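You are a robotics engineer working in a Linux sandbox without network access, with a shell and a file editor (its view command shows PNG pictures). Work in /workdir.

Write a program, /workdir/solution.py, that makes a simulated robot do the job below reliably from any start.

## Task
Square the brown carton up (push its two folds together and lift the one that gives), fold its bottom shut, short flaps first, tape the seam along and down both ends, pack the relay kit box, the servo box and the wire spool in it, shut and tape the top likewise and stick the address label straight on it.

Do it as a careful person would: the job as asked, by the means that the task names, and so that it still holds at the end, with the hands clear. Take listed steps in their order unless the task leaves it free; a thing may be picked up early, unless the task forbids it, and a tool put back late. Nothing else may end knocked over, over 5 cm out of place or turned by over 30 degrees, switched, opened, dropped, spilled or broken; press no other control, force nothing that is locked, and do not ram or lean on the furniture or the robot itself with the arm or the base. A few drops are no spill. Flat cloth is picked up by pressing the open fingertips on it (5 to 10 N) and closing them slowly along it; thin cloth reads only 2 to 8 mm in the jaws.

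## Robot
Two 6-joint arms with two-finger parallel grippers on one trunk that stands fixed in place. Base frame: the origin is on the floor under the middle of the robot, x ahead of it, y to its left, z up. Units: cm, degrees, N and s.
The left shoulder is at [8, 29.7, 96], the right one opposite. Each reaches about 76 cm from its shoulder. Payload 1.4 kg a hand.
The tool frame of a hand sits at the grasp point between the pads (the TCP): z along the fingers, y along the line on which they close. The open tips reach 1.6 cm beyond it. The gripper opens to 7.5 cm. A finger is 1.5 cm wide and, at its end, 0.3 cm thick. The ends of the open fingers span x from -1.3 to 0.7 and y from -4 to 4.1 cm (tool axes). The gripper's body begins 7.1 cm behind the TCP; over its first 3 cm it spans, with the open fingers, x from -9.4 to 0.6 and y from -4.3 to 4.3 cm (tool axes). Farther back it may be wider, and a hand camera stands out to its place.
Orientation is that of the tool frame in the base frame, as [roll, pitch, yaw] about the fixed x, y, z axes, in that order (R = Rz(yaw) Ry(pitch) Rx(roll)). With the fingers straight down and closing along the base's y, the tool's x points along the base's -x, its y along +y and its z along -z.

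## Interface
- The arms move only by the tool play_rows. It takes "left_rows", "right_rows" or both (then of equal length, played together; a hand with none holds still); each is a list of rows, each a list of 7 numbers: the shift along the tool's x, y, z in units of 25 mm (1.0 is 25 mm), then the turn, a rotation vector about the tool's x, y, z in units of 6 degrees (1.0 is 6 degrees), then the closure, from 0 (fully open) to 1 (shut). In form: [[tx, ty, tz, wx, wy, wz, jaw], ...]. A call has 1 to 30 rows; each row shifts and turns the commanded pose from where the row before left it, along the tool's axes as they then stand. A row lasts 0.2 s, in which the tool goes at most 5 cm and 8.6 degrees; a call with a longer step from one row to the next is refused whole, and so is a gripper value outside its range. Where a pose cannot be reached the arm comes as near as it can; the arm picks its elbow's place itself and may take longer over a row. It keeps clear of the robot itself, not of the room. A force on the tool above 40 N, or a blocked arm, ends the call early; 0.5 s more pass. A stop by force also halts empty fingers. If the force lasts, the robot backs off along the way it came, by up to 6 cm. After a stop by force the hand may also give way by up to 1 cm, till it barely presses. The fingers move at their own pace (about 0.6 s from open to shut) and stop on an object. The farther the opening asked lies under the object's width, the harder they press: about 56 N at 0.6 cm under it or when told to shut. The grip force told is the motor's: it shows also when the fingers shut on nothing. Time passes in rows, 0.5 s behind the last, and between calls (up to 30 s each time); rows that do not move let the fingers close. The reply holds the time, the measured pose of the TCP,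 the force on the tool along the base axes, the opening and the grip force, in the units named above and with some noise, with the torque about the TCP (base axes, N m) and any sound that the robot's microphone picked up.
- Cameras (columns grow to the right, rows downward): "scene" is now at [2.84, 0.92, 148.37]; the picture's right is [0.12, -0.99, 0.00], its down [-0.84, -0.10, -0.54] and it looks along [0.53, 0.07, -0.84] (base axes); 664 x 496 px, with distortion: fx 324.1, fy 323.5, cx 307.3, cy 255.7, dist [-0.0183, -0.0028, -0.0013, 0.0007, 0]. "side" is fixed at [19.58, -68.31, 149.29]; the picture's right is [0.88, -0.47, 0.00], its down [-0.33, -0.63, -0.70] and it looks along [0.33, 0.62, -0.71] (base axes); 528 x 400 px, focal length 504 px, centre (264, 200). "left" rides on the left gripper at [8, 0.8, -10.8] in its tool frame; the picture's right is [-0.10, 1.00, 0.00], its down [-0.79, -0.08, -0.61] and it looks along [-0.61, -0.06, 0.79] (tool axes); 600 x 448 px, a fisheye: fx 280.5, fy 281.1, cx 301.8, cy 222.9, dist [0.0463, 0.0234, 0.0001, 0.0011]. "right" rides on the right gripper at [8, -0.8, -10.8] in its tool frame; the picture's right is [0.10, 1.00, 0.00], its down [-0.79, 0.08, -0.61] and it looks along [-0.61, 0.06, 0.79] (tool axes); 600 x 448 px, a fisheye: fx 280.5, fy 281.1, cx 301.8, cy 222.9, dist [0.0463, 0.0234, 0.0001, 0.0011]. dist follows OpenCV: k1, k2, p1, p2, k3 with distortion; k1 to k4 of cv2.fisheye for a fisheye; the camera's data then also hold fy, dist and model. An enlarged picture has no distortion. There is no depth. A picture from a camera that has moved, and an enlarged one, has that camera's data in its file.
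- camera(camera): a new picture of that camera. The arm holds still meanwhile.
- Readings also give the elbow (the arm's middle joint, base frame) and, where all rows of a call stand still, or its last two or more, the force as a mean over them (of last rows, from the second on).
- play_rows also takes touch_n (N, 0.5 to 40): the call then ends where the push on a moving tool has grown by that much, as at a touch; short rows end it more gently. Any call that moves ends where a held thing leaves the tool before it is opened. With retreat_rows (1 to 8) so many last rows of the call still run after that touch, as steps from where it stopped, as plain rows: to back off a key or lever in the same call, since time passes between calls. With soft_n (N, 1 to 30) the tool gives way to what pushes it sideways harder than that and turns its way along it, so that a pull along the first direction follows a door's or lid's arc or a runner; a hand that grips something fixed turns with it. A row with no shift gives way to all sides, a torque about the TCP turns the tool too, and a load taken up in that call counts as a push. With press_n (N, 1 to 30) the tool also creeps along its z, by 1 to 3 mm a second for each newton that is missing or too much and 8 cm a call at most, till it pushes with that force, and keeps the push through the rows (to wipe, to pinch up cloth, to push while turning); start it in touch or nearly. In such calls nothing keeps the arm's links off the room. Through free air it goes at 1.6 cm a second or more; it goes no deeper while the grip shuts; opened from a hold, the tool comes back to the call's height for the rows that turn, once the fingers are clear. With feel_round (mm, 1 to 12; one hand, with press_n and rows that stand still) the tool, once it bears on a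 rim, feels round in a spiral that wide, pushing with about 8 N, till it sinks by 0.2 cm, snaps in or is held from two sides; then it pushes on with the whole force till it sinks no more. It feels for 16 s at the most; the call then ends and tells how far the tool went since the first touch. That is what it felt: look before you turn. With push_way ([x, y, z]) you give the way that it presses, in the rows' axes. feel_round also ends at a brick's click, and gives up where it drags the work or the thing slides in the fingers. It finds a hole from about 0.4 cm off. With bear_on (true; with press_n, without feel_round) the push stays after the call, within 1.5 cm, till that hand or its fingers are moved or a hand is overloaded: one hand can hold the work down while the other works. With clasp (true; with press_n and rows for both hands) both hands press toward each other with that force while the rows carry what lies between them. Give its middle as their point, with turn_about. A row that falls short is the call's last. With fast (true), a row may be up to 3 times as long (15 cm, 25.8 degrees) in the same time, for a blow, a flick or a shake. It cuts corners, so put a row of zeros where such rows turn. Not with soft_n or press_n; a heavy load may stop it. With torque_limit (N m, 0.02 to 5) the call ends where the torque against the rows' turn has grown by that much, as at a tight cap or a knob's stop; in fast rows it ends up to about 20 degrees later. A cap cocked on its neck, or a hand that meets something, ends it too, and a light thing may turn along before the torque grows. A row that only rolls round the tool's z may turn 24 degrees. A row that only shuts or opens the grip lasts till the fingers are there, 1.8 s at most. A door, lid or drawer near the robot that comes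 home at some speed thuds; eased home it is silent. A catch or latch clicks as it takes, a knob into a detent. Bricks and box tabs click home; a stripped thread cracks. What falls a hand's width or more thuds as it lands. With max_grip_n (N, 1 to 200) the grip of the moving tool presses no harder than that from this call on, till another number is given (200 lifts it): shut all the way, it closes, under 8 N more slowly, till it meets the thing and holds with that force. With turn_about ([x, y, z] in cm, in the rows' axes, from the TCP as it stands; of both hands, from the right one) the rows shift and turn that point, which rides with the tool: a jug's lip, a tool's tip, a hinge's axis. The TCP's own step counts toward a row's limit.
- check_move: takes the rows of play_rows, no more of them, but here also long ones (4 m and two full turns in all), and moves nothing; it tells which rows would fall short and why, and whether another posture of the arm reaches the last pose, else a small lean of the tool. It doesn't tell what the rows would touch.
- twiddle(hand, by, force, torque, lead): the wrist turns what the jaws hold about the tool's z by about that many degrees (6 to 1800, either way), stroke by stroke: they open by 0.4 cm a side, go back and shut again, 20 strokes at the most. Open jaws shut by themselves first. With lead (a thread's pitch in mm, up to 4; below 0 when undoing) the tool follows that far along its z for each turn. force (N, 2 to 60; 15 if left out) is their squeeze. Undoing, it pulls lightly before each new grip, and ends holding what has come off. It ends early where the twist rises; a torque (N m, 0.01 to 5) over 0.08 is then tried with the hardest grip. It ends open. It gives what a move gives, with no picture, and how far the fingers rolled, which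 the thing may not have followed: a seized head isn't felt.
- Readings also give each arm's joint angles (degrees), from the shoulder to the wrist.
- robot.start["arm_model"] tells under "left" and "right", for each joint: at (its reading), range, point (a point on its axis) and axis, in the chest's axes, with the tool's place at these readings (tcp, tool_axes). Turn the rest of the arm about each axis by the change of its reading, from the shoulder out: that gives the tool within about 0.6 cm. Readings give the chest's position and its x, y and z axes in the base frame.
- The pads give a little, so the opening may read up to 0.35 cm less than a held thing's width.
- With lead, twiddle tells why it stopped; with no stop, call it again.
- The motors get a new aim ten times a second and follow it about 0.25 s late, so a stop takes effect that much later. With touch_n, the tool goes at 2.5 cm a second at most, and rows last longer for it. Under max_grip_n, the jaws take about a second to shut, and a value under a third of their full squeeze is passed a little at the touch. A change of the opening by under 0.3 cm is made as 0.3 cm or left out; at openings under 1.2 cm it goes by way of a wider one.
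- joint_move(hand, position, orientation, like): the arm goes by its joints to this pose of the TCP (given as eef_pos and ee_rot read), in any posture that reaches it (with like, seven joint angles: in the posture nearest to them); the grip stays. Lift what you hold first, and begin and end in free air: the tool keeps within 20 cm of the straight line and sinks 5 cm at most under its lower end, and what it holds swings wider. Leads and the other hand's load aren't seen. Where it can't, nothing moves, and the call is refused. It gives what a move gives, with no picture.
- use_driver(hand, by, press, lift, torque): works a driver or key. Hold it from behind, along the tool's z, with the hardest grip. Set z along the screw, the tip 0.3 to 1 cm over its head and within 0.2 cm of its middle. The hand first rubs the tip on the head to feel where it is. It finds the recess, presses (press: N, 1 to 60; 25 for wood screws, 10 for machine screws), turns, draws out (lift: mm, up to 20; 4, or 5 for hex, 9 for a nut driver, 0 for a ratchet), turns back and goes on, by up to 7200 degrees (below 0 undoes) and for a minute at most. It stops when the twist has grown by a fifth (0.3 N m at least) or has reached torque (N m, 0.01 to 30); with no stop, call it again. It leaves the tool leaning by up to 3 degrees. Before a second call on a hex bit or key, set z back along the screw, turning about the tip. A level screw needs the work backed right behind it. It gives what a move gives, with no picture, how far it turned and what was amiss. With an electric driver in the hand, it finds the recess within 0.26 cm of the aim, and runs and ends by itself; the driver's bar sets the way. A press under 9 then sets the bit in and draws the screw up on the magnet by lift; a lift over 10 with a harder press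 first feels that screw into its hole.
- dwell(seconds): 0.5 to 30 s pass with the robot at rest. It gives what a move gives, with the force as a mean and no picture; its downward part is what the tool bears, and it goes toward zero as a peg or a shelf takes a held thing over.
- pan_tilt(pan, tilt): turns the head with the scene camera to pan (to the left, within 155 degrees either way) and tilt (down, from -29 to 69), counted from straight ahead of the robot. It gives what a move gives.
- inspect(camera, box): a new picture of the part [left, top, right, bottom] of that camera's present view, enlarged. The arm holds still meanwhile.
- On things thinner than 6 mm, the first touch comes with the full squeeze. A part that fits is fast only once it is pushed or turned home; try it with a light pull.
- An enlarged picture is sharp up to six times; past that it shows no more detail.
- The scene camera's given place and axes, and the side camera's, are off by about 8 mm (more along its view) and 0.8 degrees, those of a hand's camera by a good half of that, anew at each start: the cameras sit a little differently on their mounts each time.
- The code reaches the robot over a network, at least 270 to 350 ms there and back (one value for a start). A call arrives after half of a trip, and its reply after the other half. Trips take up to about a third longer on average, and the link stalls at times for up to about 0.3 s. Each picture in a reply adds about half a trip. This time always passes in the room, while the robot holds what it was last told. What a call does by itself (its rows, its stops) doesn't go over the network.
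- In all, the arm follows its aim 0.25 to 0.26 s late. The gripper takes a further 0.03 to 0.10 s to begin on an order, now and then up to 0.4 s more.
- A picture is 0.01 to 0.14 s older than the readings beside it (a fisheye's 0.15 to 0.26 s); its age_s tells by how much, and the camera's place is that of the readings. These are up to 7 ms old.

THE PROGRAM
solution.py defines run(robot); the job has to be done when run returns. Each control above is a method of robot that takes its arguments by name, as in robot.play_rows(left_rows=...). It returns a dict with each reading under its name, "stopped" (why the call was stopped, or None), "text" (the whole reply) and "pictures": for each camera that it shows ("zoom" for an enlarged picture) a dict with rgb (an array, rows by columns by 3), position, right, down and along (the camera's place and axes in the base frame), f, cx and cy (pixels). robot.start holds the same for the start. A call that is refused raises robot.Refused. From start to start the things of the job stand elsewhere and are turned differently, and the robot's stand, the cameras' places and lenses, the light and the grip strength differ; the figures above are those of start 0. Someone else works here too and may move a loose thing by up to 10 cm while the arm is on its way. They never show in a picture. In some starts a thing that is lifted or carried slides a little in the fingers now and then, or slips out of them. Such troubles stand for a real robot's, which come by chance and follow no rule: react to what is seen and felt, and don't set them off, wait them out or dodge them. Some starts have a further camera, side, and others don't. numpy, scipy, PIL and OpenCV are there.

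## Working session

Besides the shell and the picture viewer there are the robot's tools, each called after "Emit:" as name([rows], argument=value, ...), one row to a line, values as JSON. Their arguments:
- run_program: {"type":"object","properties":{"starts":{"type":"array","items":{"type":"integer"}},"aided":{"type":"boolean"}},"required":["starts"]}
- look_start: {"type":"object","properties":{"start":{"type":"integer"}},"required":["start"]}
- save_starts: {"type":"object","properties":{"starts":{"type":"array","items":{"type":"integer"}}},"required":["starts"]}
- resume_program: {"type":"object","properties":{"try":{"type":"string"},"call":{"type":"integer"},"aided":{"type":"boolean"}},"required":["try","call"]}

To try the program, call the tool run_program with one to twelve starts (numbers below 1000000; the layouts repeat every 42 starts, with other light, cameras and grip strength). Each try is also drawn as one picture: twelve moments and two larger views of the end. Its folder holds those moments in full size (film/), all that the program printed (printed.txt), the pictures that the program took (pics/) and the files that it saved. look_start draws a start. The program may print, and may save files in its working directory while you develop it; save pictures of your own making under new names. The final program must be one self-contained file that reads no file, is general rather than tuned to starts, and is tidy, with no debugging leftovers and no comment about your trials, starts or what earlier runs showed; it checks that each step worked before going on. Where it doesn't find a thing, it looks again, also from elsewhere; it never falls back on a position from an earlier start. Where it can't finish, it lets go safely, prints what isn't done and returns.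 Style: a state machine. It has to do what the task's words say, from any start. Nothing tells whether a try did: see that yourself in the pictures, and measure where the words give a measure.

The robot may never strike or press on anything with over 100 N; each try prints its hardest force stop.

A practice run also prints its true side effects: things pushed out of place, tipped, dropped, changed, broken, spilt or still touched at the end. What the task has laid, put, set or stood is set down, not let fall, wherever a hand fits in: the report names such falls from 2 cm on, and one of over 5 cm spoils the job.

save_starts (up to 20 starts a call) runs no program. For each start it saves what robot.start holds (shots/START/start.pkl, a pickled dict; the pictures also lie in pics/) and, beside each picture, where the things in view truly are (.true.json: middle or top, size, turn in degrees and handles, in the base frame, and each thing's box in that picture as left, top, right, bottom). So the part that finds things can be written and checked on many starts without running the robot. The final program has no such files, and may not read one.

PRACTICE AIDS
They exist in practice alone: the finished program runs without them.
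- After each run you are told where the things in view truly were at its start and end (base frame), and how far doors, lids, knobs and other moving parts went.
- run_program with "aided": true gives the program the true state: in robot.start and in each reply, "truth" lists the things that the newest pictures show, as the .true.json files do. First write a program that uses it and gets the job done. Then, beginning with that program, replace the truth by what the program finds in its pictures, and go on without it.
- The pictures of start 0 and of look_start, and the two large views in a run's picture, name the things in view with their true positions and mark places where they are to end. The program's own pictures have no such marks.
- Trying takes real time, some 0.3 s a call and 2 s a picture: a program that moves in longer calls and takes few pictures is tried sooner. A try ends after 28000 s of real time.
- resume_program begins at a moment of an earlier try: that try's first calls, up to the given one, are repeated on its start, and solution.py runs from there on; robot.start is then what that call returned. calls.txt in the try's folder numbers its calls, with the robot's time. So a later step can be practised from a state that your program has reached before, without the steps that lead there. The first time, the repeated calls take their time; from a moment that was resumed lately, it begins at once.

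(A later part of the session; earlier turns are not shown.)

```bash
cd /workdir && cat src/d_shot.py src/e_carton.py src/e_fit.py
```

```text
# ---------------------------------------------------------------- pictures

TABLE = 74.0                                            # height of the table top
CUBE = np.stack(grid((-1, 1), (-1, 1), (-1, 1)), -1)
DIRECTIONS = np.stack([cos(np.arange(0, 360, 7.5)), sin(np.arange(0, 360, 7.5))])


def cuboid(half, centre=(0, 0, 0)):
    return CUBE * half + centre


def cylinder(radius, half, centre=(0, 0, 0)):
    a, z = grid(range(0, 360, 10), (-half, half))
    return np.stack([radius * cos(a), radius * sin(a), z], -1) + centre


def placed(points, place):
    """Points of a thing that stands on the table at (x, y, heading)."""
    return points @ rz(place[2]).T + vec(place[0], place[1], TABLE)


def disc(radius):
    size = 2 * max(1, int(round(radius))) + 1
    return cv2.getStructuringElement(cv2.MORPH_ELLIPSE, (size, size))


class Shot:
    """A picture with its camera; colours are log ratios against the grey of the table."""

    def __init__(self, picture, mount=np.zeros(6), grey=None, arms=np.zeros((0, 4))):
        self.picture = picture
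        self.height, self.width = picture['rgb'].shape[:2]
        self.mounted(mount)
        self.focal, self.middle = vec(picture['f'], picture.get('fy', picture['f'])), vec(picture['cx'], picture['cy'])
        self.free = ~self.covered(arms) & ~self.behind_plate()
        logs = np.log(cv2.GaussianBlur(picture['rgb'].astype(np.float32), (0, 0), 0.7) + 8)
        tones = np.stack([logs[..., 0] - logs[..., 1], logs[..., 2] - logs[..., 1], logs.mean(-1)], -1)
        if grey is None:
            some = tones[::4, ::4].reshape(-1, 3)
            some = some[(np.abs(some[:, 0] - 0.03) < 0.17) & (np.abs(some[:, 1] + 0.08) < 0.22)]
            grey = np.median(some[some[:, 2] >= np.median(some[:, 2])], 0)
        self.grey = grey
        self.red, self.blue, self.light = np.moveaxis(tones - grey, -1, 0)

    def mounted(self, mount):
        """Corrects the camera's given place by a shift and a turn in its own axes."""
        axes = np.array([self.picture[k] for k in ('right', 'down', 'along')], float)
        self.origin, self.axes = self.picture['position'] + mount[:3] @ axes, turn(mount[3:]).T @ axes
        return self

    def carried(self, read, true):
        """Corrects the place of a hand's camera, given the hand's pose as it is read and as it truly is."""
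        R = true[1] @ read[1].T
        self.origin, self.axes = true[0] + R @ (self.origin - read[0]), self.axes @ R.T
        return self

    def _bend(self, plane):
        model, k = self.picture.get('model'), self.picture.get('dist')
        r2 = (plane ** 2).sum(-1, keepdims=True)
        if model == 'fisheye':
            angle = np.arctan(np.sqrt(r2))
            return plane * angle * np.polyval([*k[::-1], 1], angle ** 2) / np.maximum(np.sqrt(r2), 1e-9)
        if model == 'radial':
            r2, p = np.minimum(r2, 4), vec(k[3], k[2])
            return plane * (np.polyval([k[4], k[1], k[0], 1], r2) + 2 * (plane @ p)[..., None]) + r2 * p
        return plane

    def pixels(self, points):
        v = (points - self.origin) @ self.axes.T
        return self._bend(v[..., :2] / np.maximum(v[..., 2:], 1e-3)) * self.focal + self.middle

    def rays(self, pixels):
        plane = bent = (pixels - self.middle) / self.focal
        if self.picture.get('model') == 'fisheye':
            angle = radius = np.maximum(np.linalg.norm(bent, axis=-1, keepdims=True), 1e-9)
            for _ in range(12):
                angle = (angle + radius / np.polyval([*self.picture['dist'][::-1], 1], angle ** 2)) / 2
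            plane = bent / radius * np.tan(np.minimum(angle, 1.5))
        else:
            for _ in range(5):
                plane = plane + bent - self._bend(plane)
        return unit(np.concatenate([plane, np.ones_like(plane[..., :1])], -1) @ self.axes)

    def shadow(self, points, z=TABLE):
        """Where the lines of sight through the points meet the level z."""
        way = points - self.origin
        return (self.origin + way * (z - self.origin[2]) / np.minimum(way[..., 2:], -1e-3))[..., :2]

    def ground(self, pixels, z=TABLE):
        return self.shadow(self.origin + self.rays(pixels), z)

    def scale(self, points):
        """Pixels to the centimetre."""
        return self.focal[0] / np.linalg.norm(points - self.origin, axis=-1)

    def shows(self, points):
        pixels = self.pixels(points)
        return ((pixels > 1) & (pixels < (self.width - 2, self.height - 2))).all(-1)

    def sample(self, image, points, order=1):
        pixels = self.pixels(points)
        return ndimage.map_coordinates(image.astype(np.float32), [pixels[..., 1], pixels[..., 0]], order=order, mode='nearest')

    def inside(self, pixels):
        """The mask of the convex outline of some pixels."""
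        hull = cv2.convexHull(np.clip(pixels, -3000, 3000).astype(np.int32))
        return cv2.fillConvexPoly(np.zeros((self.height, self.width), np.uint8), hull, 1) > 0

    def outline(self, boxes, margin=0.0):
        return np.any([self.inside(self.pixels(box.centre + (CUBE * (box.half + margin)) @ box.R.T)) for box in boxes], 0)

    def rim(self, points, count):
        """Points along the outline of a convex shape, and the directions out of it."""
        corners = points[cv2.convexHull(self.shadow(points).astype(np.float32), returnPoints=False)[:, 0]]
        way = np.r_[0, np.cumsum(np.linalg.norm(np.roll(corners, -1, 0) - corners, axis=1))]
        rim = np.stack([np.interp(np.linspace(0, way[-1], count + 1)[1:], way, np.r_[c, c[0]]) for c in corners.T], -1)
        out = unit(np.cross(np.roll(rim, -1, 0) - np.roll(rim, 1, 0), rim - self.origin))
        return rim, out * np.sign(((rim - rim.mean(0)) * out).sum())

    def hides(self, box, point):
        return box.distance(point + np.linspace(0, 1, 60)[:, None] * (self.origin - point)).min() < 4

    def covered(self, balls):
        mask = np.zeros((self.height, self.width), np.uint8)
        balls = balls[(balls[:, :3] - self.origin) @ self.axes[2] > 8]
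        for pixel, radius in zip(self.pixels(balls[:, :3]), 1.15 * balls[:, 3] * self.scale(balls[:, :3])):
            cv2.circle(mask, (int(pixel[0]), int(pixel[1])), int(radius), 1, -1)
        return mask > 0

    def behind_plate(self):
        v, u = np.mgrid[:self.height:4, :self.width:4]
        x, y = np.moveaxis(self.ground(np.stack([u, v], -1) + 1.5, PLATE.centre[2] + PLATE.half[2]), -1, 0)
        inside = np.minimum(PLATE.half[0] + 1.1 - x, PLATE.half[1] + 1 - np.abs(y)).astype(np.float32)
        return (cv2.resize(inside, None, fx=4, fy=4)[:self.height, :self.width] > 0) & (self.origin[0] < PLATE.half[0])

    def colour(self, name):
        r, b, light = self.red, self.blue, self.light
        if name == 'card':
            return (r > 0.07) & (r < 0.28) & (r - b > 0.25) & (b > -0.45) & (b < -0.8 * r) & (light < 0.1)
        if name == 'tape':
            return (r > 0.26) & (b < -0.4) & (b > -1.0) & (r < 0.6)
        if name == 'red':
            return (r > 0.42) & (b > -0.3 * r - 0.1)
        if name == 'yellow':
            return (b < -0.5) & (r < 0.23)
        if name == 'blue':
            return b - r > 0.5
        if name == 'dark':
            return (light < -0.7) & (r - b < 0.2)
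        return (np.abs(r) < 0.08) & (np.abs(b) < 0.12) & (light > -0.35)

    def blobs(self, mask, least, most, z=TABLE):
        """Outlines (in pixels) of the patches whose hulls cover so many square centimetres at the level z."""
        found = []
        for contour in cv2.findContours(mask.astype(np.uint8), cv2.RETR_EXTERNAL, cv2.CHAIN_APPROX_SIMPLE)[0]:
            if cv2.contourArea(contour) > 12:
                pixels = contour[:, 0].astype(float)
                ground = self.ground(pixels, z)
                size = cv2.contourArea(cv2.convexHull(ground.astype(np.float32)))
                if least < size < most and np.linalg.norm(ground.mean(0)) < 100:
                    found.append((size, pixels))
        return [pixels for _, pixels in sorted(found, key=lambda blob: -blob[0])]

    def misfit(self, outline, points):
        """By how much the points stand out beyond an outline, in each direction."""
        grown = 0.5 / self.scale(points.mean(0))
        return (self.shadow(points) @ DIRECTIONS).max(0) - (self.ground(outline) @ DIRECTIONS).max(0) - grown

    def fit(self, outline, shape, headings):
        """The place (x, y, heading) at which a convex shape has this outline, and the misfit left.

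        On sides where the outline ends at the robot, the shape may reach farther."""
        extents = self.ground(outline) @ DIRECTIONS
        seen = extents.max(0) + 0.5 / self.scale(np.r_[self.ground(outline).mean(0), TABLE])
        middle = self.ground((outline.min(0) + outline.max(0)) / 2, TABLE + shape[:, 2].mean())
        u, v = outline[extents.argmax(0)].astype(int).T
        cut = cv2.erode(self.free.astype(np.uint8), disc(2))[v, u] == 0
        most = np.where(cut & (cut.mean() < 0.45), 0, np.inf)

        def misfit(place):
            return np.minimum((self.shadow(placed(shape, place)) @ DIRECTIONS).max(0) - seen, most)

        starts = [np.r_[middle - (rz(a) @ shape.mean(0))[:2], a] for a in headings]
        best = optimize.least_squares(misfit, min(starts, key=lambda place: misfit(place).std()), loss='cauchy', f_scale=0.3)
        return best.x, float(np.abs(best.fun).sum() / np.isinf(most).sum())


# ---------------------------------------------------------------- the carton

LENGTH, WIDTH, DEPTH, FLAP, BOARD = 21.0, 15.0, 10.1, 7.5, 0.33
FLOOR = 2 * BOARD
LONG, SHORT = [0, 2], [1, 3]                            # numbers of the walls
WALLS, FLAPS, FAR_FLAPS = range(4), range(4, 8), range(8, 12)       # numbers of the panels


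class Carton:
    """Four walls, hinged to a parallelogram, with four flaps at each end; it rests on the table at (x, y, heading).

    Its x runs along the seam and its z to the end that is being worked on; `tilt` turns it about x, to 90 when it lies on
    a long wall. `corner` is 2 when it is flat and 90 when it is square. Flaps are open at 0 and shut at 90; the first four
    belong to the working end. `contents` holds the places of the packed things in the carton's own axes."""

    def __init__(self, place, tilt=0.0, corner=90.0, flaps=(0,) * 8, contents=()):
        self.place, self.tilt, self.corner, self.flaps = np.array(place, float), tilt, corner, np.array(flaps, float)
        self.R, self.contents = rz(place[2]) @ rx(tilt), dict(contents)
        across = vec(cos(corner), sin(corner), 0)
        way = np.tile([X, across, -X, -across], (3, 1))
        out, up, short = np.cross(way, Z), np.repeat([1, 1, -1], 4)[:, None] * Z, np.arange(12) % 2
        angle = np.r_[np.zeros(4), self.flaps][:, None]
        along, face = cos(angle) * up - sin(angle) * out, cos(angle) * out + sin(angle) * up
        flap = np.arange(12) > 3
        hinges = np.tile([-WIDTH * across, LENGTH * X, WIDTH * across, -LENGTH * X], (3, 1)) / 2
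        hinges += up * np.where(flap, DEPTH / 2 - BOARD * short, -DEPTH / 2)[:, None]
        self.half = np.c_[np.where(short, WIDTH, LENGTH) / 2 - 0.2 * flap * (1 + short), np.full(12, BOARD / 2),
                          np.where(flap, FLAP, DEPTH) / 2]
        self.axes = self.R @ np.stack([np.cross(face, along), face, along], -1)
        middles = (hinges + along * self.half[:, 2:] + face * BOARD / 2) @ self.R.T
        points = middles[:, None] + (CUBE * self.half[:, None]) @ np.swapaxes(self.axes, 1, 2)
        self.centre = vec(place[0], place[1], TABLE - points[..., 2].min())
        self.hinges, self.middles, self.points = self.centre + hinges @ self.R.T, self.centre + middles, self.centre + points

    def but(self, **changes):
        return Carton(**{**{key: getattr(self, key) for key in ('place', 'tilt', 'corner', 'flaps', 'contents')}, **changes})

    def folded(self, walls, angle):
        flaps = self.flaps.copy()
        flaps[walls] = angle
        return self.but(flaps=flaps)

    def toward(self, goal, share):
        return self.but(**{key: (1 - share) * getattr(self, key) + share * getattr(goal, key) for key in ('place', 'tilt', 'corner')})

    def half_turned(self):
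        """The same standing carton, counted from its opposite wall."""
        return self.but(place=self.place + vec(0, 0, 180), flaps=self.flaps[[2, 3, 0, 1, 6, 7, 4, 5]],
                        contents={name: -place for name, place in self.contents.items()})

    def facing(self, course):
        """The same standing carton, with a heading within 90 degrees of `course`."""
        carton = self if abs(wrap(self.place[2] - course)) <= 90 else self.half_turned()
        return carton.but(place=vec(*self.place[:2], course + wrap(carton.place[2] - course)))

    def other_end(self):
        """The same carton, with the other end as the working end."""
        return Carton(self.place, wrap(self.tilt + 180), 180 - self.corner, self.flaps[[6, 5, 4, 7, 2, 1, 0, 3]])

    def at(self, *local):
        return self.centre + self.R @ local

    def on_top(self, x, y, z=0.0):
        """A point counted from the middle of the shut working end."""
        return self.at(x, y, z + DEPTH / 2 + BOARD)

    def loose_flaps(self, refolded):
        """The flaps that show from above, with the angles at which each may stand."""
        if self.tilt or self.flaps[LONG].min() > 80:
            return {}
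        shown = LONG if self.flaps[LONG].max() > 30 else WALLS
        if refolded:
            return {k: np.arange(-40, 92 if k in LONG else 130, 3.0) for k in shown}
        return {k: np.arange(-24, 25, 3.0) for k in shown if self.flaps[k] < 30}

    def outward(self, wall):
        return self.axes[wall, :, 1]

    def panels(self, numbers=range(12), padding=0.0):
        """Boxes for the panels, padded on the outside."""
        return [Box(self.middles[k] + padding / 2 * self.axes[k, :, 1], self.half[k] + padding / 2 * Y, self.axes[k]) for k in numbers]

    def hull(self):
        local = (self.points.reshape(-1, 3) - self.centre) @ self.R
        return Box(self.at(*(local.max(0) + local.min(0)) / 2), np.ptp(local, axis=0) / 2, self.R)

    def feet(self):
        return self.middles[self.points[..., 2].min(1) < TABLE + 1.5]

    def frame(self):
        """Points along the edges of the panels."""
        shares = np.array([(x, 0, z) for x in np.linspace(-1, 1, 7) for z in (-1, 1)] + [(-1, 0, 0), (1, 0, 0)])
        return (self.middles[:, None] + (shares * self.half[:, None]) @ np.swapaxes(self.axes, 1, 2)).reshape(-1, 3)


# ---------------------------------------------------------------- seeing how the carton stands

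RIM = np.array([(a, 0, b) if k else (b, 0, a) for k in (0, 1) for b in (-1, 1) for a in np.linspace(-0.88, 0.88, 7)])
RIM_WAYS = np.repeat([Z, X], len(RIM) // 2, 0)


class CartonFit:
    """Rates how well a carton explains a picture, by the card within its outline and the contrast along its edges."""

    def __init__(self, shot, near):
        self.shot = shot
        self.scale = scale = shot.scale(near)
        self.shrink = min(1.0, 4 / scale)
        vote = np.where(shot.colour('card') | shot.colour('tape'), 1.0, -1.0) * shot.free
        self.vote = cv2.resize(vote, None, fx=self.shrink, fy=self.shrink, interpolation=cv2.INTER_AREA)
        self.cell = 1 / (self.shrink * scale) ** 2
        slopes = np.array([np.gradient(cv2.GaussianBlur(image, (0, 0), 0.05 * scale))[::-1]
                           for image in (shot.light, shot.red - shot.blue)]) * scale
        across = np.linalg.norm(np.einsum('dk,cdvu->kcvu', DIRECTIONS[:, :24:3], slopes), axis=1)
        across = across / (across + 0.5)
        self.contrast = np.array([cv2.GaussianBlur((across[k] - 0.5 * across[k - 4] - 0.1) * shot.free, (0, 0), 0.15 * scale)
                                  for k in range(8)])

    def outline(self, carton):
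        mask = np.zeros(self.vote.shape, np.uint8)
        pixels = np.clip((self.shot.pixels(carton.points) + 0.5) * self.shrink - 0.5, -2000, 2000)
        for corners in np.round(16 * pixels).astype(np.int32):
            cv2.fillConvexPoly(mask, cv2.convexHull(corners), 1, shift=4)
        return mask

    def area_score(self, carton):
        return self.cell * self.vote[self.outline(carton) > 0].sum()

    def edges(self, carton):
        """The contrast at the points of the panels' rims that are in sight, and the length that each point stands for.

        Rims that fall together in the picture share their length."""
        turned = np.swapaxes(carton.axes, 1, 2)
        points = (carton.middles[:, None] + (RIM * carton.half[:, None]) @ turned).reshape(-1, 3)
        ways, lengths = (RIM_WAYS @ turned).reshape(-1, 3), (carton.half @ RIM_WAYS.T).ravel() / 3.5
        local = (points - carton.middles[:, None]) @ carton.axes
        eye = (self.shot.origin - carton.middles[:, None]) @ carton.axes
        share = local[..., 1] / (local[..., 1] - eye[..., 1] + 1e-9)
        through = np.abs(local + share[..., None] * (eye - local))[..., ::2] < carton.half[:, None, ::2]
        seen = ~((share > 0.003) & (share < 1) & through.all(-1)).any(0) & self.shot.shows(points)
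        pixels = self.shot.pixels(points[seen])
        ways = (self.shot.pixels(points[seen] + ways[seen]) - pixels) @ (1, 1j) / self.scale + 1e-9
        lengths, ways, spots = lengths[seen] * np.abs(ways), ways / np.abs(ways), pixels @ (1, 1j) / self.scale
        apart = (spots - spots[:, None]) / ways[:, None]
        common = np.clip((lengths + lengths[:, None]) / 2 - np.abs(apart.real), 0, np.minimum(lengths, lengths[:, None]))
        common *= np.maximum(1 - (apart.imag / 0.7) ** 2, 0) * np.maximum(1 - 10 * (ways / ways[:, None]).imag ** 2, 0)
        normal = np.round(np.angle(ways) / np.pi * 8 + 4) % 8
        return ndimage.map_coordinates(self.contrast, [normal, pixels[:, 1], pixels[:, 0]], order=1), lengths ** 2 / common.sum(1)

    def score(self, carton):
        contrast, lengths = self.edges(carton)
        return self.area_score(carton) + 1.5 * contrast @ lengths

    def centred(self, carton):
        """The carton, slid to where its outline covers the most card."""
        mask = self.outline(carton)
        left, top, width, height = cv2.boundingRect(mask)
        if min(width, height) < 4:
            return carton
        reach = int(14 / np.sqrt(self.cell))
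        vote = np.pad(self.vote, reach).astype(np.float32)[top:top + height + 2 * reach, left:left + width + 2 * reach]
        by = cv2.minMaxLoc(cv2.matchTemplate(vote, mask[top:top + height, left:left + width].astype(np.float32), cv2.TM_CCORR))[3]
        pixel = self.shot.pixels(carton.centre) + (np.array(by) - reach) / self.shrink
        return carton.but(place=np.r_[self.shot.ground(pixel, carton.centre[2]), carton.place[2]])

    def refined(self, carton, steps, flaps=(), rigid=False):
        """Climbs to the best fit, by steps of the given sizes (cm); only the named flaps may move."""
        moves = np.eye(12)[:4] * vec(1, 1, 5, 7, *[0] * 8)
        if carton.tilt == 0:
            moves = np.vstack([moves, moves[2] - 0.7 * moves[3]])
        else:
            moves = np.vstack([moves, moves[3] + np.r_[-0.9 * sin(carton.corner) * carton.R[:2, 0], np.zeros(10)]])
        moves = np.vstack([moves[:3] if rigid or carton.corner < 5 else moves, 10 * np.eye(12)[[4 + k for k in flaps]]])
        state, best = np.r_[carton.place, carton.corner, carton.flaps], self.score(carton)
        for step in steps:
            for _ in range(12):
                before = best
                for move in np.vstack([moves, -moves]):
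                    new = state + step * move
                    trial = carton.but(place=new[:3], corner=max(new[3], 2), flaps=new[4:])
                    score = self.score(trial)
                    if score > best:
                        state, best, carton = new, score, trial
                if best < before + 0.05:
                    break
        return carton

    def best(self, guess, flaps=(), rigid=False):
        """The fit that a guess leads to, with the named flaps free to stand at any of the angles given for them."""
        starts = [guess] + [self.centred(guess.but(place=guess.place + a * Z)) for a in (-25, -12, 0, 12, 25)]
        carton = self.refined(max(starts, key=self.area_score), (1.5, 0.6), (), rigid)
        for _ in range(2):
            for k in flaps:
                carton = max((carton.folded([k], a) for a in flaps[k]), key=self.score)
            carton = self.refined(carton, (0.8, 0.3, 0.12), flaps, rigid)
        return carton

    def doubt(self, carton):
        """The share of a band along the outline that shows card on the wrong side of it."""
        mask, band = self.outline(carton), disc(1.5 / np.sqrt(self.cell))
        inner, outer = (mask > 0) & (cv2.erode(mask, band) == 0), (mask == 0) & (cv2.dilate(mask, band) > 0)
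        wrong = np.maximum(-self.vote[inner], 0).sum() + 0.5 * np.maximum(self.vote[outer], 0).sum()
        return (wrong + 20) / (np.abs(self.vote[inner | outer]).sum() + 20)


def find_inside(shot, carton, name):
    """Where a thing's colour shows within the carton, in the carton's axes."""
    colour, half = ITEMS[name]
    local = np.stack(grid(np.arange(-10, 10.1, 0.5), np.arange(-7, 7.1, 0.5), [FLOOR + 2 * half[2] - DEPTH / 2]), -1)
    seen = local[shot.sample(shot.colour(colour), carton.centre + local @ carton.R.T, 0) > 0]
    return seen[:, :2].mean(0) if len(seen) > 12 else None


def taped_share(shot, carton):
    """The share of the seam that is covered with tape."""
    points = np.array([[carton.on_top(x, y) for y in (-1.2, -0.6, 0, 0.6, 1.2)] for x in np.arange(-9.5, 9.6, 0.5)])
    return np.mean(shot.sample(shot.colour('tape'), points).mean(1) > 0.5)


def find_stuck_label(shot, carton):
    """The label's place (x, y, heading) on the carton's top, in the carton's axes."""
    level = carton.on_top(0, 0)[2]
    radius = 0.45 * shot.scale(carton.centre)
    paper = shot.outline([carton.hull()]) & (shot.red - shot.blue < 0.22) & (shot.light > -0.3)
    fits = [shot.fit(blob, cuboid(LABEL, (level - TABLE) * Z), range(0, 180, 15))
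            for blob in shot.blobs(opened(closed(paper, radius), 2 * radius), 60, 120, level)]
    place = best_of(fits, 0.5)
    return None if place is None else np.r_[(place - carton.place)[:2] @ carton.R[:2, :2], wrap(place[2] - carton.place[2], 180)]


def find_carton(shot, like):
    """The two likeliest ways in which a carton, with its flaps as they were, stands in a wide picture."""
    fit, guesses = CartonFit(shot, like.centre), []
    stances = [(tilt, like.corner) for tilt in {0, 90, like.tilt}] if like.corner > 30 else []
    if like.flaps.max() < 30:
        stances += [(90, 2), (90, 55), (0, 60)]
    for blob in shot.blobs(opened(shot.colour('card') | shot.colour('tape'), 2), 220, 3000)[:3]:
        middle = shot.ground((blob.min(0) + blob.max(0)) / 2, TABLE + 6)
        guesses += [fit.centred(like.but(place=np.r_[middle, like.place[2] + a], tilt=tilt, corner=corner))
                    for tilt, corner in stances for a in range(-90, 90, 15)]
    guesses = [fit.refined(guess, (1.5, 0.6)) for guess in sorted(guesses, key=fit.area_score)[-6:]]
    return sorted(guesses, key=fit.score)[:-3:-1]
```

```bash
cd /workdir && cat src/e_things.py src/f_calibrate.py src/g_room.py src/i_eyes.py
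```

```text
# ---------------------------------------------------------------- finding the things on the table

ITEMS = {'relay kit box': ('blue', vec(4.1, 2.6, 1.5)), 'servo box': ('yellow', vec(3.2, 2.3, 1.7)),
         'wire spool': ('red', vec(2.6, 2.6, 1.6))}     # colour and half sizes
SPOOL = 'wire spool'
LABEL = vec(5.7, 3.8, 0)
FEED_HEIGHT = 7.5
HANDLE, ROLL = vec(6.2, 1.0, 2.0), vec(12.9, 1.45, 0)   # the gun, from the middle of its handle, x toward the nose
GUN_HEIGHT, ROLL_RADIUS = 2.9, 5.3


def best_of(fits, within):
    fits = [fit for fit in fits if fit[1] < within]
    return min(fits, key=lambda fit: fit[1])[0] if fits else None


def first_found(places):
    return next((place for place in places if place is not None), None)


def closed(mask, radius):
    return cv2.morphologyEx(mask.astype(np.uint8), cv2.MORPH_CLOSE, disc(radius)) > 0


def opened(mask, radius):
    return cv2.morphologyEx(mask.astype(np.uint8), cv2.MORPH_OPEN, disc(radius)) > 0


def item_shape(name, floor=0.0):
    half = ITEMS[name][1]
    return (cylinder(half[0], half[2]) if name == SPOOL else cuboid(half)) + (floor + half[2]) * Z


def find_item(shot, name, floor=0.0, within=0.45):
    mask = shot.colour(ITEMS[name][0])
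    if name == SPOOL:
        body = opened(closed(mask | shot.colour('dark') & shot.free, 1), 1)
        parts = ndimage.label(body)[0]
        mask = body & np.isin(parts, np.flatnonzero(np.bincount(parts[mask], minlength=1) > 10))
        for roll in shot.blobs(opened(shot.colour('tape'), 1), 60, 240):
            mask &= ~shot.inside(roll)
    fits = [shot.fit(blob, item_shape(name, floor), range(0, 180, 15)) for blob in shot.blobs(closed(mask, 2), 12, 400)[:6]]
    return best_of(fits, within)


def find_label(shot):
    """The label on its feeder, heading away from its free end."""
    fits = []
    for feeder in shot.blobs(opened(shot.colour('dark'), 1), 110, 520):
        radius = 0.45 * shot.scale(np.r_[shot.ground(feeder).mean(0), TABLE])
        paper = opened(closed(shot.inside(feeder) & (shot.light > -0.35), radius), 2 * radius)
        for blob in shot.blobs(paper, 60, 120, TABLE + FEED_HEIGHT):
            place, misfit = shot.fit(blob, cuboid(LABEL, FEED_HEIGHT * Z), range(0, 180, 15))
            ends = [placed(cuboid(vec(5, 6, 3.75), vec(3.3, 0, 3.75)), place + vec(0, 0, a)) for a in (0, 180)]
            place[2] = wrap(place[2] + 180 * np.argmin([np.abs(shot.misfit(feeder, end)).mean() for end in ends]))
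            fits.append((place, misfit))
    return best_of(fits, 0.45)


def find_gun(shot):
    """The tape gun lying on its side."""
    drum, grip = cylinder(ROLL_RADIUS, 2.4, ROLL + GUN_HEIGHT * Z), cuboid(HANDLE, GUN_HEIGHT * Z)
    fits = []
    for roll in shot.blobs(opened(shot.colour('tape'), 1), 80, 240):
        for handle in shot.blobs(opened(shot.colour('red'), 1), 20, 110):
            a, b = (shot.ground((blob.min(0) + blob.max(0)) / 2, TABLE + GUN_HEIGHT) for blob in (handle, roll))
            if 10 < np.linalg.norm(b - a) < 16:
                fit = optimize.least_squares(
                    lambda place: np.r_[shot.misfit(roll, placed(drum, place)), shot.misfit(handle, placed(grip, place))],
                    np.r_[a, heading(b - a) - heading(ROLL)], loss='cauchy', f_scale=0.3)
                fits.append((fit.x, np.abs(fit.fun).mean()))
    return best_of(fits, 0.6)


def find_near(shot, name, place):
    """The place of a thing, or of the gun's handle, within 3 cm of where it is expected, by the contrast along its outline."""
    shape = cuboid(HANDLE - 0.1, GUN_HEIGHT * Z) if name == 'gun' else item_shape(name)
    mask = shot.colour('red' if name == 'gun' else ITEMS[name][0]) | (name == SPOOL) & shot.colour('dark')
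    x, y = grid(np.arange(-3, 3.01, 0.15), np.arange(-3, 3.01, 0.15))
    found = []
    for angle in (0,) if name == SPOOL else (0, -6, 6, -14, 14, -25, 25):
        rim, out = shot.rim(placed(shape, place + angle * Z), 40)
        shifted = rim + np.c_[x, y, 0 * x][:, None]
        scores = sum(shot.sample(mask, shifted - d * out) - shot.sample(mask, shifted + d * out) for d in (0.15, 0.45)).mean(-1) / 2
        k = scores.argmax()
        found.append((scores[k], place + vec(x[k], y[k], angle)))
    score, seen = max(found, key=lambda one: one[0])
    return seen if score > 0.3 else None


def find_roller(shot, near, axis):
    """How far, on the level, the roller of the held gun is from where it is expected.

    Tape covers its face, and the end that is toward the camera is dark."""
    face = unit(np.cross(axis, np.cross(shot.origin - near, axis)))
    below = unit((axis @ Z) * axis + (face @ Z) * face - Z)
    along, angle = (a[:, None] for a in grid(np.arange(-3.15, 3.2, 0.3), range(15, 61, 15)))
    points = np.vstack([along * axis + 1.2 * (cos(angle) * face + sin(angle) * below), along[::4] * axis + 1.6 * below])
    weights = np.r_[np.where(np.abs(along[:, 0]) < 2.4, 1, -2), np.full(len(along[::4]), -1)]
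    end = 2.5 * np.sign((shot.origin - near) @ axis) * axis + np.array([0 * face, -0.6 * face, 0.6 * below, -0.6 * below])
    shifts = np.stack(grid(np.arange(-6, 6.1, 0.15), np.arange(-6, 6.1, 0.15), [0]), -1)
    scores = shot.sample(shot.colour('tape'), near + shifts[:, None] + points) @ weights / (weights > 0).sum()
    scores += 0.3 * shot.sample(shot.light < -1, near + shifts[:, None] + end).mean(-1) - 0.01 * np.linalg.norm(shifts, axis=1)
    return shifts[scores.argmax()] if scores.max() > 0.7 else None


def find_flat(shot):
    """The flat carton, heading from the fold that stays down to the fold that lifts."""
    mask = shot.colour('card')
    radius = shot.scale(np.r_[shot.ground(vec(shot.width, shot.height) / 2), TABLE])
    shape = Carton(vec(0, 0, 0), 90, 2).points.reshape(-1, 3) - TABLE * Z
    fits = [shot.fit(blob, shape, range(0, 180, 10)) for blob in shot.blobs(opened(closed(opened(mask, 0.4 * radius), 0.7 * radius), radius), 600, 1300)]
    place = best_of(fits, 0.8)
    if place is not None:
        x, y = grid(np.arange(1.5, 4.6, 0.15), np.r_[-11.5:-6:0.5, 6.5:12:0.5])
        slots = [shot.sample(shot.light, placed(np.stack([-x, y, 0 * x + 1], -1), place + vec(0, 0, a))) for a in (0, 180)]
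        place[2] = wrap(place[2] + 180 * np.argmin([slot.reshape(-1, 22).min(0).mean() for slot in slots]))
    return place


def find_edge(shot, near, known):
    """The table's near edge as (x, y, heading across the table): the line that best parts table from floor."""
    x, y = grid(np.arange(-40, 40.1, 1), np.arange(-40, 40.1, 1))
    points = np.stack([x + near[0], y + near[1], 0 * x + TABLE], -1)[np.hypot(x, y) < 40]
    points = points[shot.shows(points) & (shot.sample(known | ~shot.free, points, 0) == 0)]
    vote = np.where(shot.sample(shot.colour('table'), points, 0) > 0, 1.0, -1.0)
    best = []
    for course in heading(near) + np.arange(-50, 51, 1.0):
        depth = points @ rz(course)[:, 0]
        order = np.argsort(depth)
        before = -np.cumsum(vote[order])
        before[depth[order] > near @ rz(course)[:, 0]] = -np.inf
        best.append((before.max(), depth[order][before.argmax()], course))
    _, depth, course = max(best)
    return vec(depth * cos(course), depth * sin(course), course)


def find_leaflet(shot, edge, known):
    """The foot of the leaflet: the largest patch of print outside the `known` mask."""
    busy = cv2.morphologyEx(shot.light.astype(np.float32), cv2.MORPH_GRADIENT, np.ones((3, 3))) > 0.13
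    radius = shot.scale(np.r_[shot.ground(vec(shot.width, shot.height) / 2), TABLE])
    paper = closed(shot.light > -0.3, radius)
    blobs = shot.blobs(opened(closed(busy & paper & shot.free & ~known, 3 * radius), 4 * radius), 700, 6000)
    if not blobs:
        return None
    local = shot.ground(blobs[0]) @ rz(edge[2])[:2, :2]
    foot = local[local[:, 0] < local[:, 0].min() + 10]
    return np.r_[rz(edge[2])[:2, :2] @ (foot[:, 0].min(), (foot[:, 1].min() + foot[:, 1].max()) / 2), edge[2]]


def matches(first, second, usable):
    """Pixel pairs of the same features in two pictures from nearly one place."""
    u, v = np.meshgrid(np.arange(0, first.width, 1.0), np.arange(0, first.height, 1.0))
    source = second.pixels(first.origin + 85 * first.rays(np.stack([u, v], -1))).astype(np.float32)
    inside = ((source > 2) & (source < (second.width - 3, second.height - 3))).all(-1)
    images = [first.light.astype(np.float32), cv2.remap(second.light.astype(np.float32), source, None, cv2.INTER_CUBIC)]
    a, b = (np.clip(128 + 200 * (image - cv2.GaussianBlur(image, (0, 0), 6)), 0, 255).astype(np.uint8) for image in images)
    start = cv2.goodFeaturesToTrack(a, 400, 0.01, 5, mask=cv2.erode((inside & usable).astype(np.uint8), disc(9)), blockSize=5)
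    if start is None:
        return np.zeros((0, 2)), np.zeros((0, 2))
    end, found, _ = cv2.calcOpticalFlowPyrLK(a, b, start, None, winSize=(13, 13), maxLevel=2)
    back, found_back, _ = cv2.calcOpticalFlowPyrLK(b, a, end, None, winSize=(13, 13), maxLevel=2)
    good = (found & found_back)[:, 0].astype(bool) & (np.abs(back - start).max((1, 2)) < 0.2)
    return start[good, 0].astype(float), second.pixels(first.origin + 85 * first.rays(end[good, 0].astype(float)))


def find_mount(shots, usable):
    """How the head camera sits on its mount, from pictures at several pans and tilts.

    Every feature fixes the direction in which it shifts; those that lie on the table also fix by how much."""
    pairs = [(other, *matches(shots[0], other, usable)) for other in shots[1:]]

    def misfit(mount):
        first, parts = shots[0].mounted(mount), []
        for other, here, there in pairs:
            rays = first.rays(here)
            on_table = first.origin + rays * (TABLE + 1 - first.origin[2]) / np.minimum(rays[:, 2:], -0.1)
            expected = other.mounted(mount).pixels(on_table)
            way = unit(other.pixels(on_table + rays) - expected)
            off = there - expected
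            parts += [off[:, 0] * way[:, 1] - off[:, 1] * way[:, 0], 0.5 * (off * way).sum(-1)]
        return np.concatenate(parts + [0.2 * mount])

    mount = np.zeros(6)
    for spread in (1.5, 0.3):
        mount = optimize.least_squares(misfit, mount, loss='cauchy', f_scale=spread).x
    return mount


def card_edges(shot, flat, reach):
    """Points of the flat carton's outline, their outward directions, and the pixels at which the card truly ends."""
    rim, out = shot.rim(flat.points.reshape(-1, 3), 80)
    steps = np.arange(-reach - 1, reach + 1.01, 0.05)
    lines = rim[:, None] + steps[:, None] * out[:, None]
    card = shot.sample(opened(shot.colour('card'), 1), lines)
    other = shot.sample(~shot.colour('card') & ~shot.colour('dark'), lines) * shot.shows(lines)
    inside, outside = (ndimage.uniform_filter1d(side, 20, axis=1) for side in (card, other))
    contrast = inside[:, 10:-30] + outside[:, 30:-10]
    found, sharp = contrast.argmax(1) + 20, contrast.max(1) > 1.7
    return rim[sharp], out[sharp], shot.pixels(lines[np.arange(len(rim)), found - 1])[sharp]


def find_joint_errors(hand, views, flat):
    """The errors of an arm's joints and of its camera's mount, from pictures of the flat carton with the poses as read."""

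    def corrected(errors):
        return [shot.mounted(errors[6:]).carried(read, turned_by(hand, read, errors[:6])) for shot, read in views]

    def misfit(errors):
        parts = [((shot.origin + shot.rays(pixels) * np.linalg.norm(rim - shot.origin, axis=-1, keepdims=True) - rim) * out).sum(-1)
                 for shot, (rim, out, pixels) in zip(corrected(errors), edges)]
        return np.concatenate(parts + [0.4 * errors / vec(1.5, 1.5, 1.5, 4, 4, 4, 0.4, 0.4, 0.4, 0.5, 0.5, 0.5)])

    errors = np.zeros(12)
    for reach in (6, 3, 1.5):
        edges = [card_edges(shot, flat, reach) for shot in corrected(errors)]
        errors = optimize.least_squares(misfit, errors, loss='soft_l1', f_scale=reach / 6).x
    off = np.abs(misfit(errors)[:-12])
    if (off < 0.5).sum() < max(60, 0.6 * len(off)):
        raise Failed('the %s arm cannot be calibrated' % hand)
    return errors[:6], errors[6:]


# ---------------------------------------------------------------- what stands where

SOLIDS = {                                              # centre, half sizes and corner radius, in a thing's own axes
    **{name: [(half[2] * Z, half, half[0] * (name == SPOOL))] for name, (_, half) in ITEMS.items()},
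    'label': [((3.4, 0, 3.8), (5.1, 6, 3.8), 0), ((0, 0, 3.8), (5.7, 3.8, 3.8), 0)],
    'gun': [((0, 0, 2.5), (6.3, 1.1, 2.5), 0), ((12.9, 1.45, 3), (5.3, 5.3, 3), 5.3), ((19.5, -2.3, 2.9), (5, 3.6, 2.9), 1)],
    'leaflet': [((11 + 1.2 * k, 0, 2.2 + 4.4 * k), (11 - 0.4 * k, 22, 2.3), 0) for k in range(6)],
    'wall': [((0, 20, 30), (150, 20, 80), 0)],
}


class Room:
    """The places (x, y, heading) of the things, and of the table's near edge, heading across the table."""

    def __init__(self):
        self.places, self.edge = {}, None

    def boxes(self, *without):
        boxes = [Box([50, 0, TABLE - 20], [200, 200, 20])]
        for name, place in self.places.items():
            if name not in without:
                boxes += [Box(placed(np.array(c, float), place), half, rz(place[2]), corner) for c, half, corner in SOLIDS[name]]
        return boxes

    def on_table(self, points):
        return (points - vec(*self.edge[:2], TABLE)) @ rz(self.edge[2])[:, 0]

    def footing(self, carton):
        """How far the middles of the panels that the carton rests on lie inside the table's edge."""
        return self.on_table(carton.feet()).min()

    def room_round(self, carton):
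        """How far the carton keeps from the things, the robot and the table's edge."""
        return min(gap(np.insert(carton.frame(), 3, 0, axis=-1), self.boxes()[1:] + [PLATE]), self.footing(carton) + 0.5)

    def lets_through(self, course):
        need = min(0.8, self.room_round(course[0]) - 0.3)
        return all(self.room_round(carton) > need for carton in course[1:])


class Courses:
    """Candidate courses of poses (candidate, step) for one hand, with the room (cm) that the tightest pose of each leaves.

    Six degrees of a joint's play count as a centimetre."""

    def __init__(self, hand, p, R, cost=0.0, opening=0.0, load=()):
        self.hand, self.opening, self.load = hand, opening, load
        self.p = np.broadcast_to(p, np.broadcast_shapes(p.shape, R.shape[:-1]))
        self.R = np.broadcast_to(R, self.p.shape + (3,))
        self.q, spare = inverse(hand, self.p, self.R)
        self.room = np.minimum(spare, 84 - np.abs(self.q[..., 4] - 90)).min(-1) / 6
        self.cost, self.checks = cost + 0 * self.room, []
        self.clear([PLATE])

    def clear(self, boxes, steps=slice(None), part=slice(None), weight=1.0, slack=0.0):
        """Asks that a part of the arm keeps clear of the boxes at some steps."""
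        self.checks.append((boxes, steps, part, weight, slack))
        return self

    def ranked(self, count=1, enough=2.0):
        """The best courses; the checks are made lazily, most promising courses first."""
        hope = np.minimum(self.room, enough) - self.cost
        order = [k for k in np.argsort(-hope) if self.room[k] > 0]
        found = []
        for first in range(0, len(order), 60):
            some = order[first:first + 60]
            if len(found) == count and found[-1].score >= hope[some[0]]:
                break
            balls, room = arm_balls(self.hand, self.q[some], self.opening, self.load), self.room[some]
            for boxes, steps, part, weight, slack in self.checks:
                alive = room > 0
                if alive.any():
                    room[alive] = np.minimum(room[alive], weight * (gap(balls[alive][:, steps, part], boxes).min(-1) + slack))
            alive = room > 0
            if alive.any():
                room[alive] = np.minimum(room[alive], 2 * body_gap(self.hand, self.q[some][alive], self.opening).min(-1) + 0.4)
            found += [Plan(min(r, enough) - self.cost[k], {self.hand: list(zip(self.p[k], self.R[k]))}, b, k)
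                      for k, r, b in zip(some, room, balls) if r > 0]
            found = sorted(found, key=lambda plan: -plan.score)[:count]
        return found

    def best(self, enough=2.0):
        return (self.ranked(1, enough) or [None])[0]


Plan = namedtuple('Plan', 'score poses balls number goal', defaults=(None,) * 3)     # poses: a course for each hand
FINGERS, BEYOND_TIPS, BEYOND_FINGERS = slice(TIP_BALLS, FINGER_BALLS), slice(TIP_BALLS, None), slice(FINGER_BALLS, None)


def top(plans, goal=None):
    best = max((plan for plan in plans if plan), key=lambda plan: plan.score, default=None)
    return best._replace(goal=goal) if best and goal else best


def best_pair(first, second, count, goal=None):
    """The best two courses that keep the hands apart when they are played together."""
    ones = first.ranked(count)
    twos = second.ranked(count) if ones else []
    best = None
    for a, b in sorted(((a, b) for a in ones for b in twos), key=lambda two: -two[0].score - two[1].score)[:200]:
        apart = ball_gap(a.balls, b.balls).min() - 0.5
        score = min(a.score, b.score, apart)
        if apart > 0 and (best is None or score > best.score):
            best = Plan(score, {**a.poses, **b.poses}, goal=goal)
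            if score < apart:
                break
    return best


class Eyes:
    """Takes pictures with the head camera and the hand cameras."""

    def __init__(self, robot, arms):
        self.robot, self.arms = robot, arms
        self.mount, self.grey, self.view = np.zeros(6), None, None
        self.hand_mounts = dict.fromkeys(HANDS, np.zeros(6))

    def _shot(self, picture):
        balls = np.vstack([self.arms.balls(hand) for hand in HANDS])
        return Shot(picture, self.mount, self.grey, balls + vec(0, 0, 0, 0.8))

    def turn_head(self, pan, tilt):
        self.robot.pan_tilt(pan=float(pan), tilt=float(np.clip(tilt, 30, 68)))
        self.view = self._shot(self.robot.camera(camera='scene')['pictures']['scene'])
        self.grey = self.view.grey
        return self.view

    def calibrate(self):
        """Looks round, finds how the camera sits on its mount and returns the pictures."""
        shots = [self.turn_head(pan, tilt) for pan, tilt in ((0, 57), (0, 36), (32, 62), (-32, 62))]
        self.mount = find_mount(shots, shots[0].free)
        return [shot.mounted(self.mount) for shot in shots]

    def close_up(self, point, radius):
        """An enlarged picture of what lies within the radius of a point."""
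        way = unit(point - self.view.origin)
        if way @ self.view.axes[2] < cos(16):
            self.turn_head(heading(way), np.degrees(np.arcsin(-way[2])))
        middle, half = self.view.pixels(point), radius * self.view.scale(point) * vec(1.33, 1)
        box = np.clip([middle - half, middle + half], 0, (self.view.width, self.view.height))
        return self._shot(self.robot.inspect(camera='scene', box=[int(v) for v in box.ravel()])['pictures']['zoom'])

    def from_hand(self, hand):
        shot = Shot(self.robot.camera(camera=hand)['pictures'][hand], self.hand_mounts[hand])
        return shot.carried(self.arms.reading(hand), self.arms.pose(hand))
```

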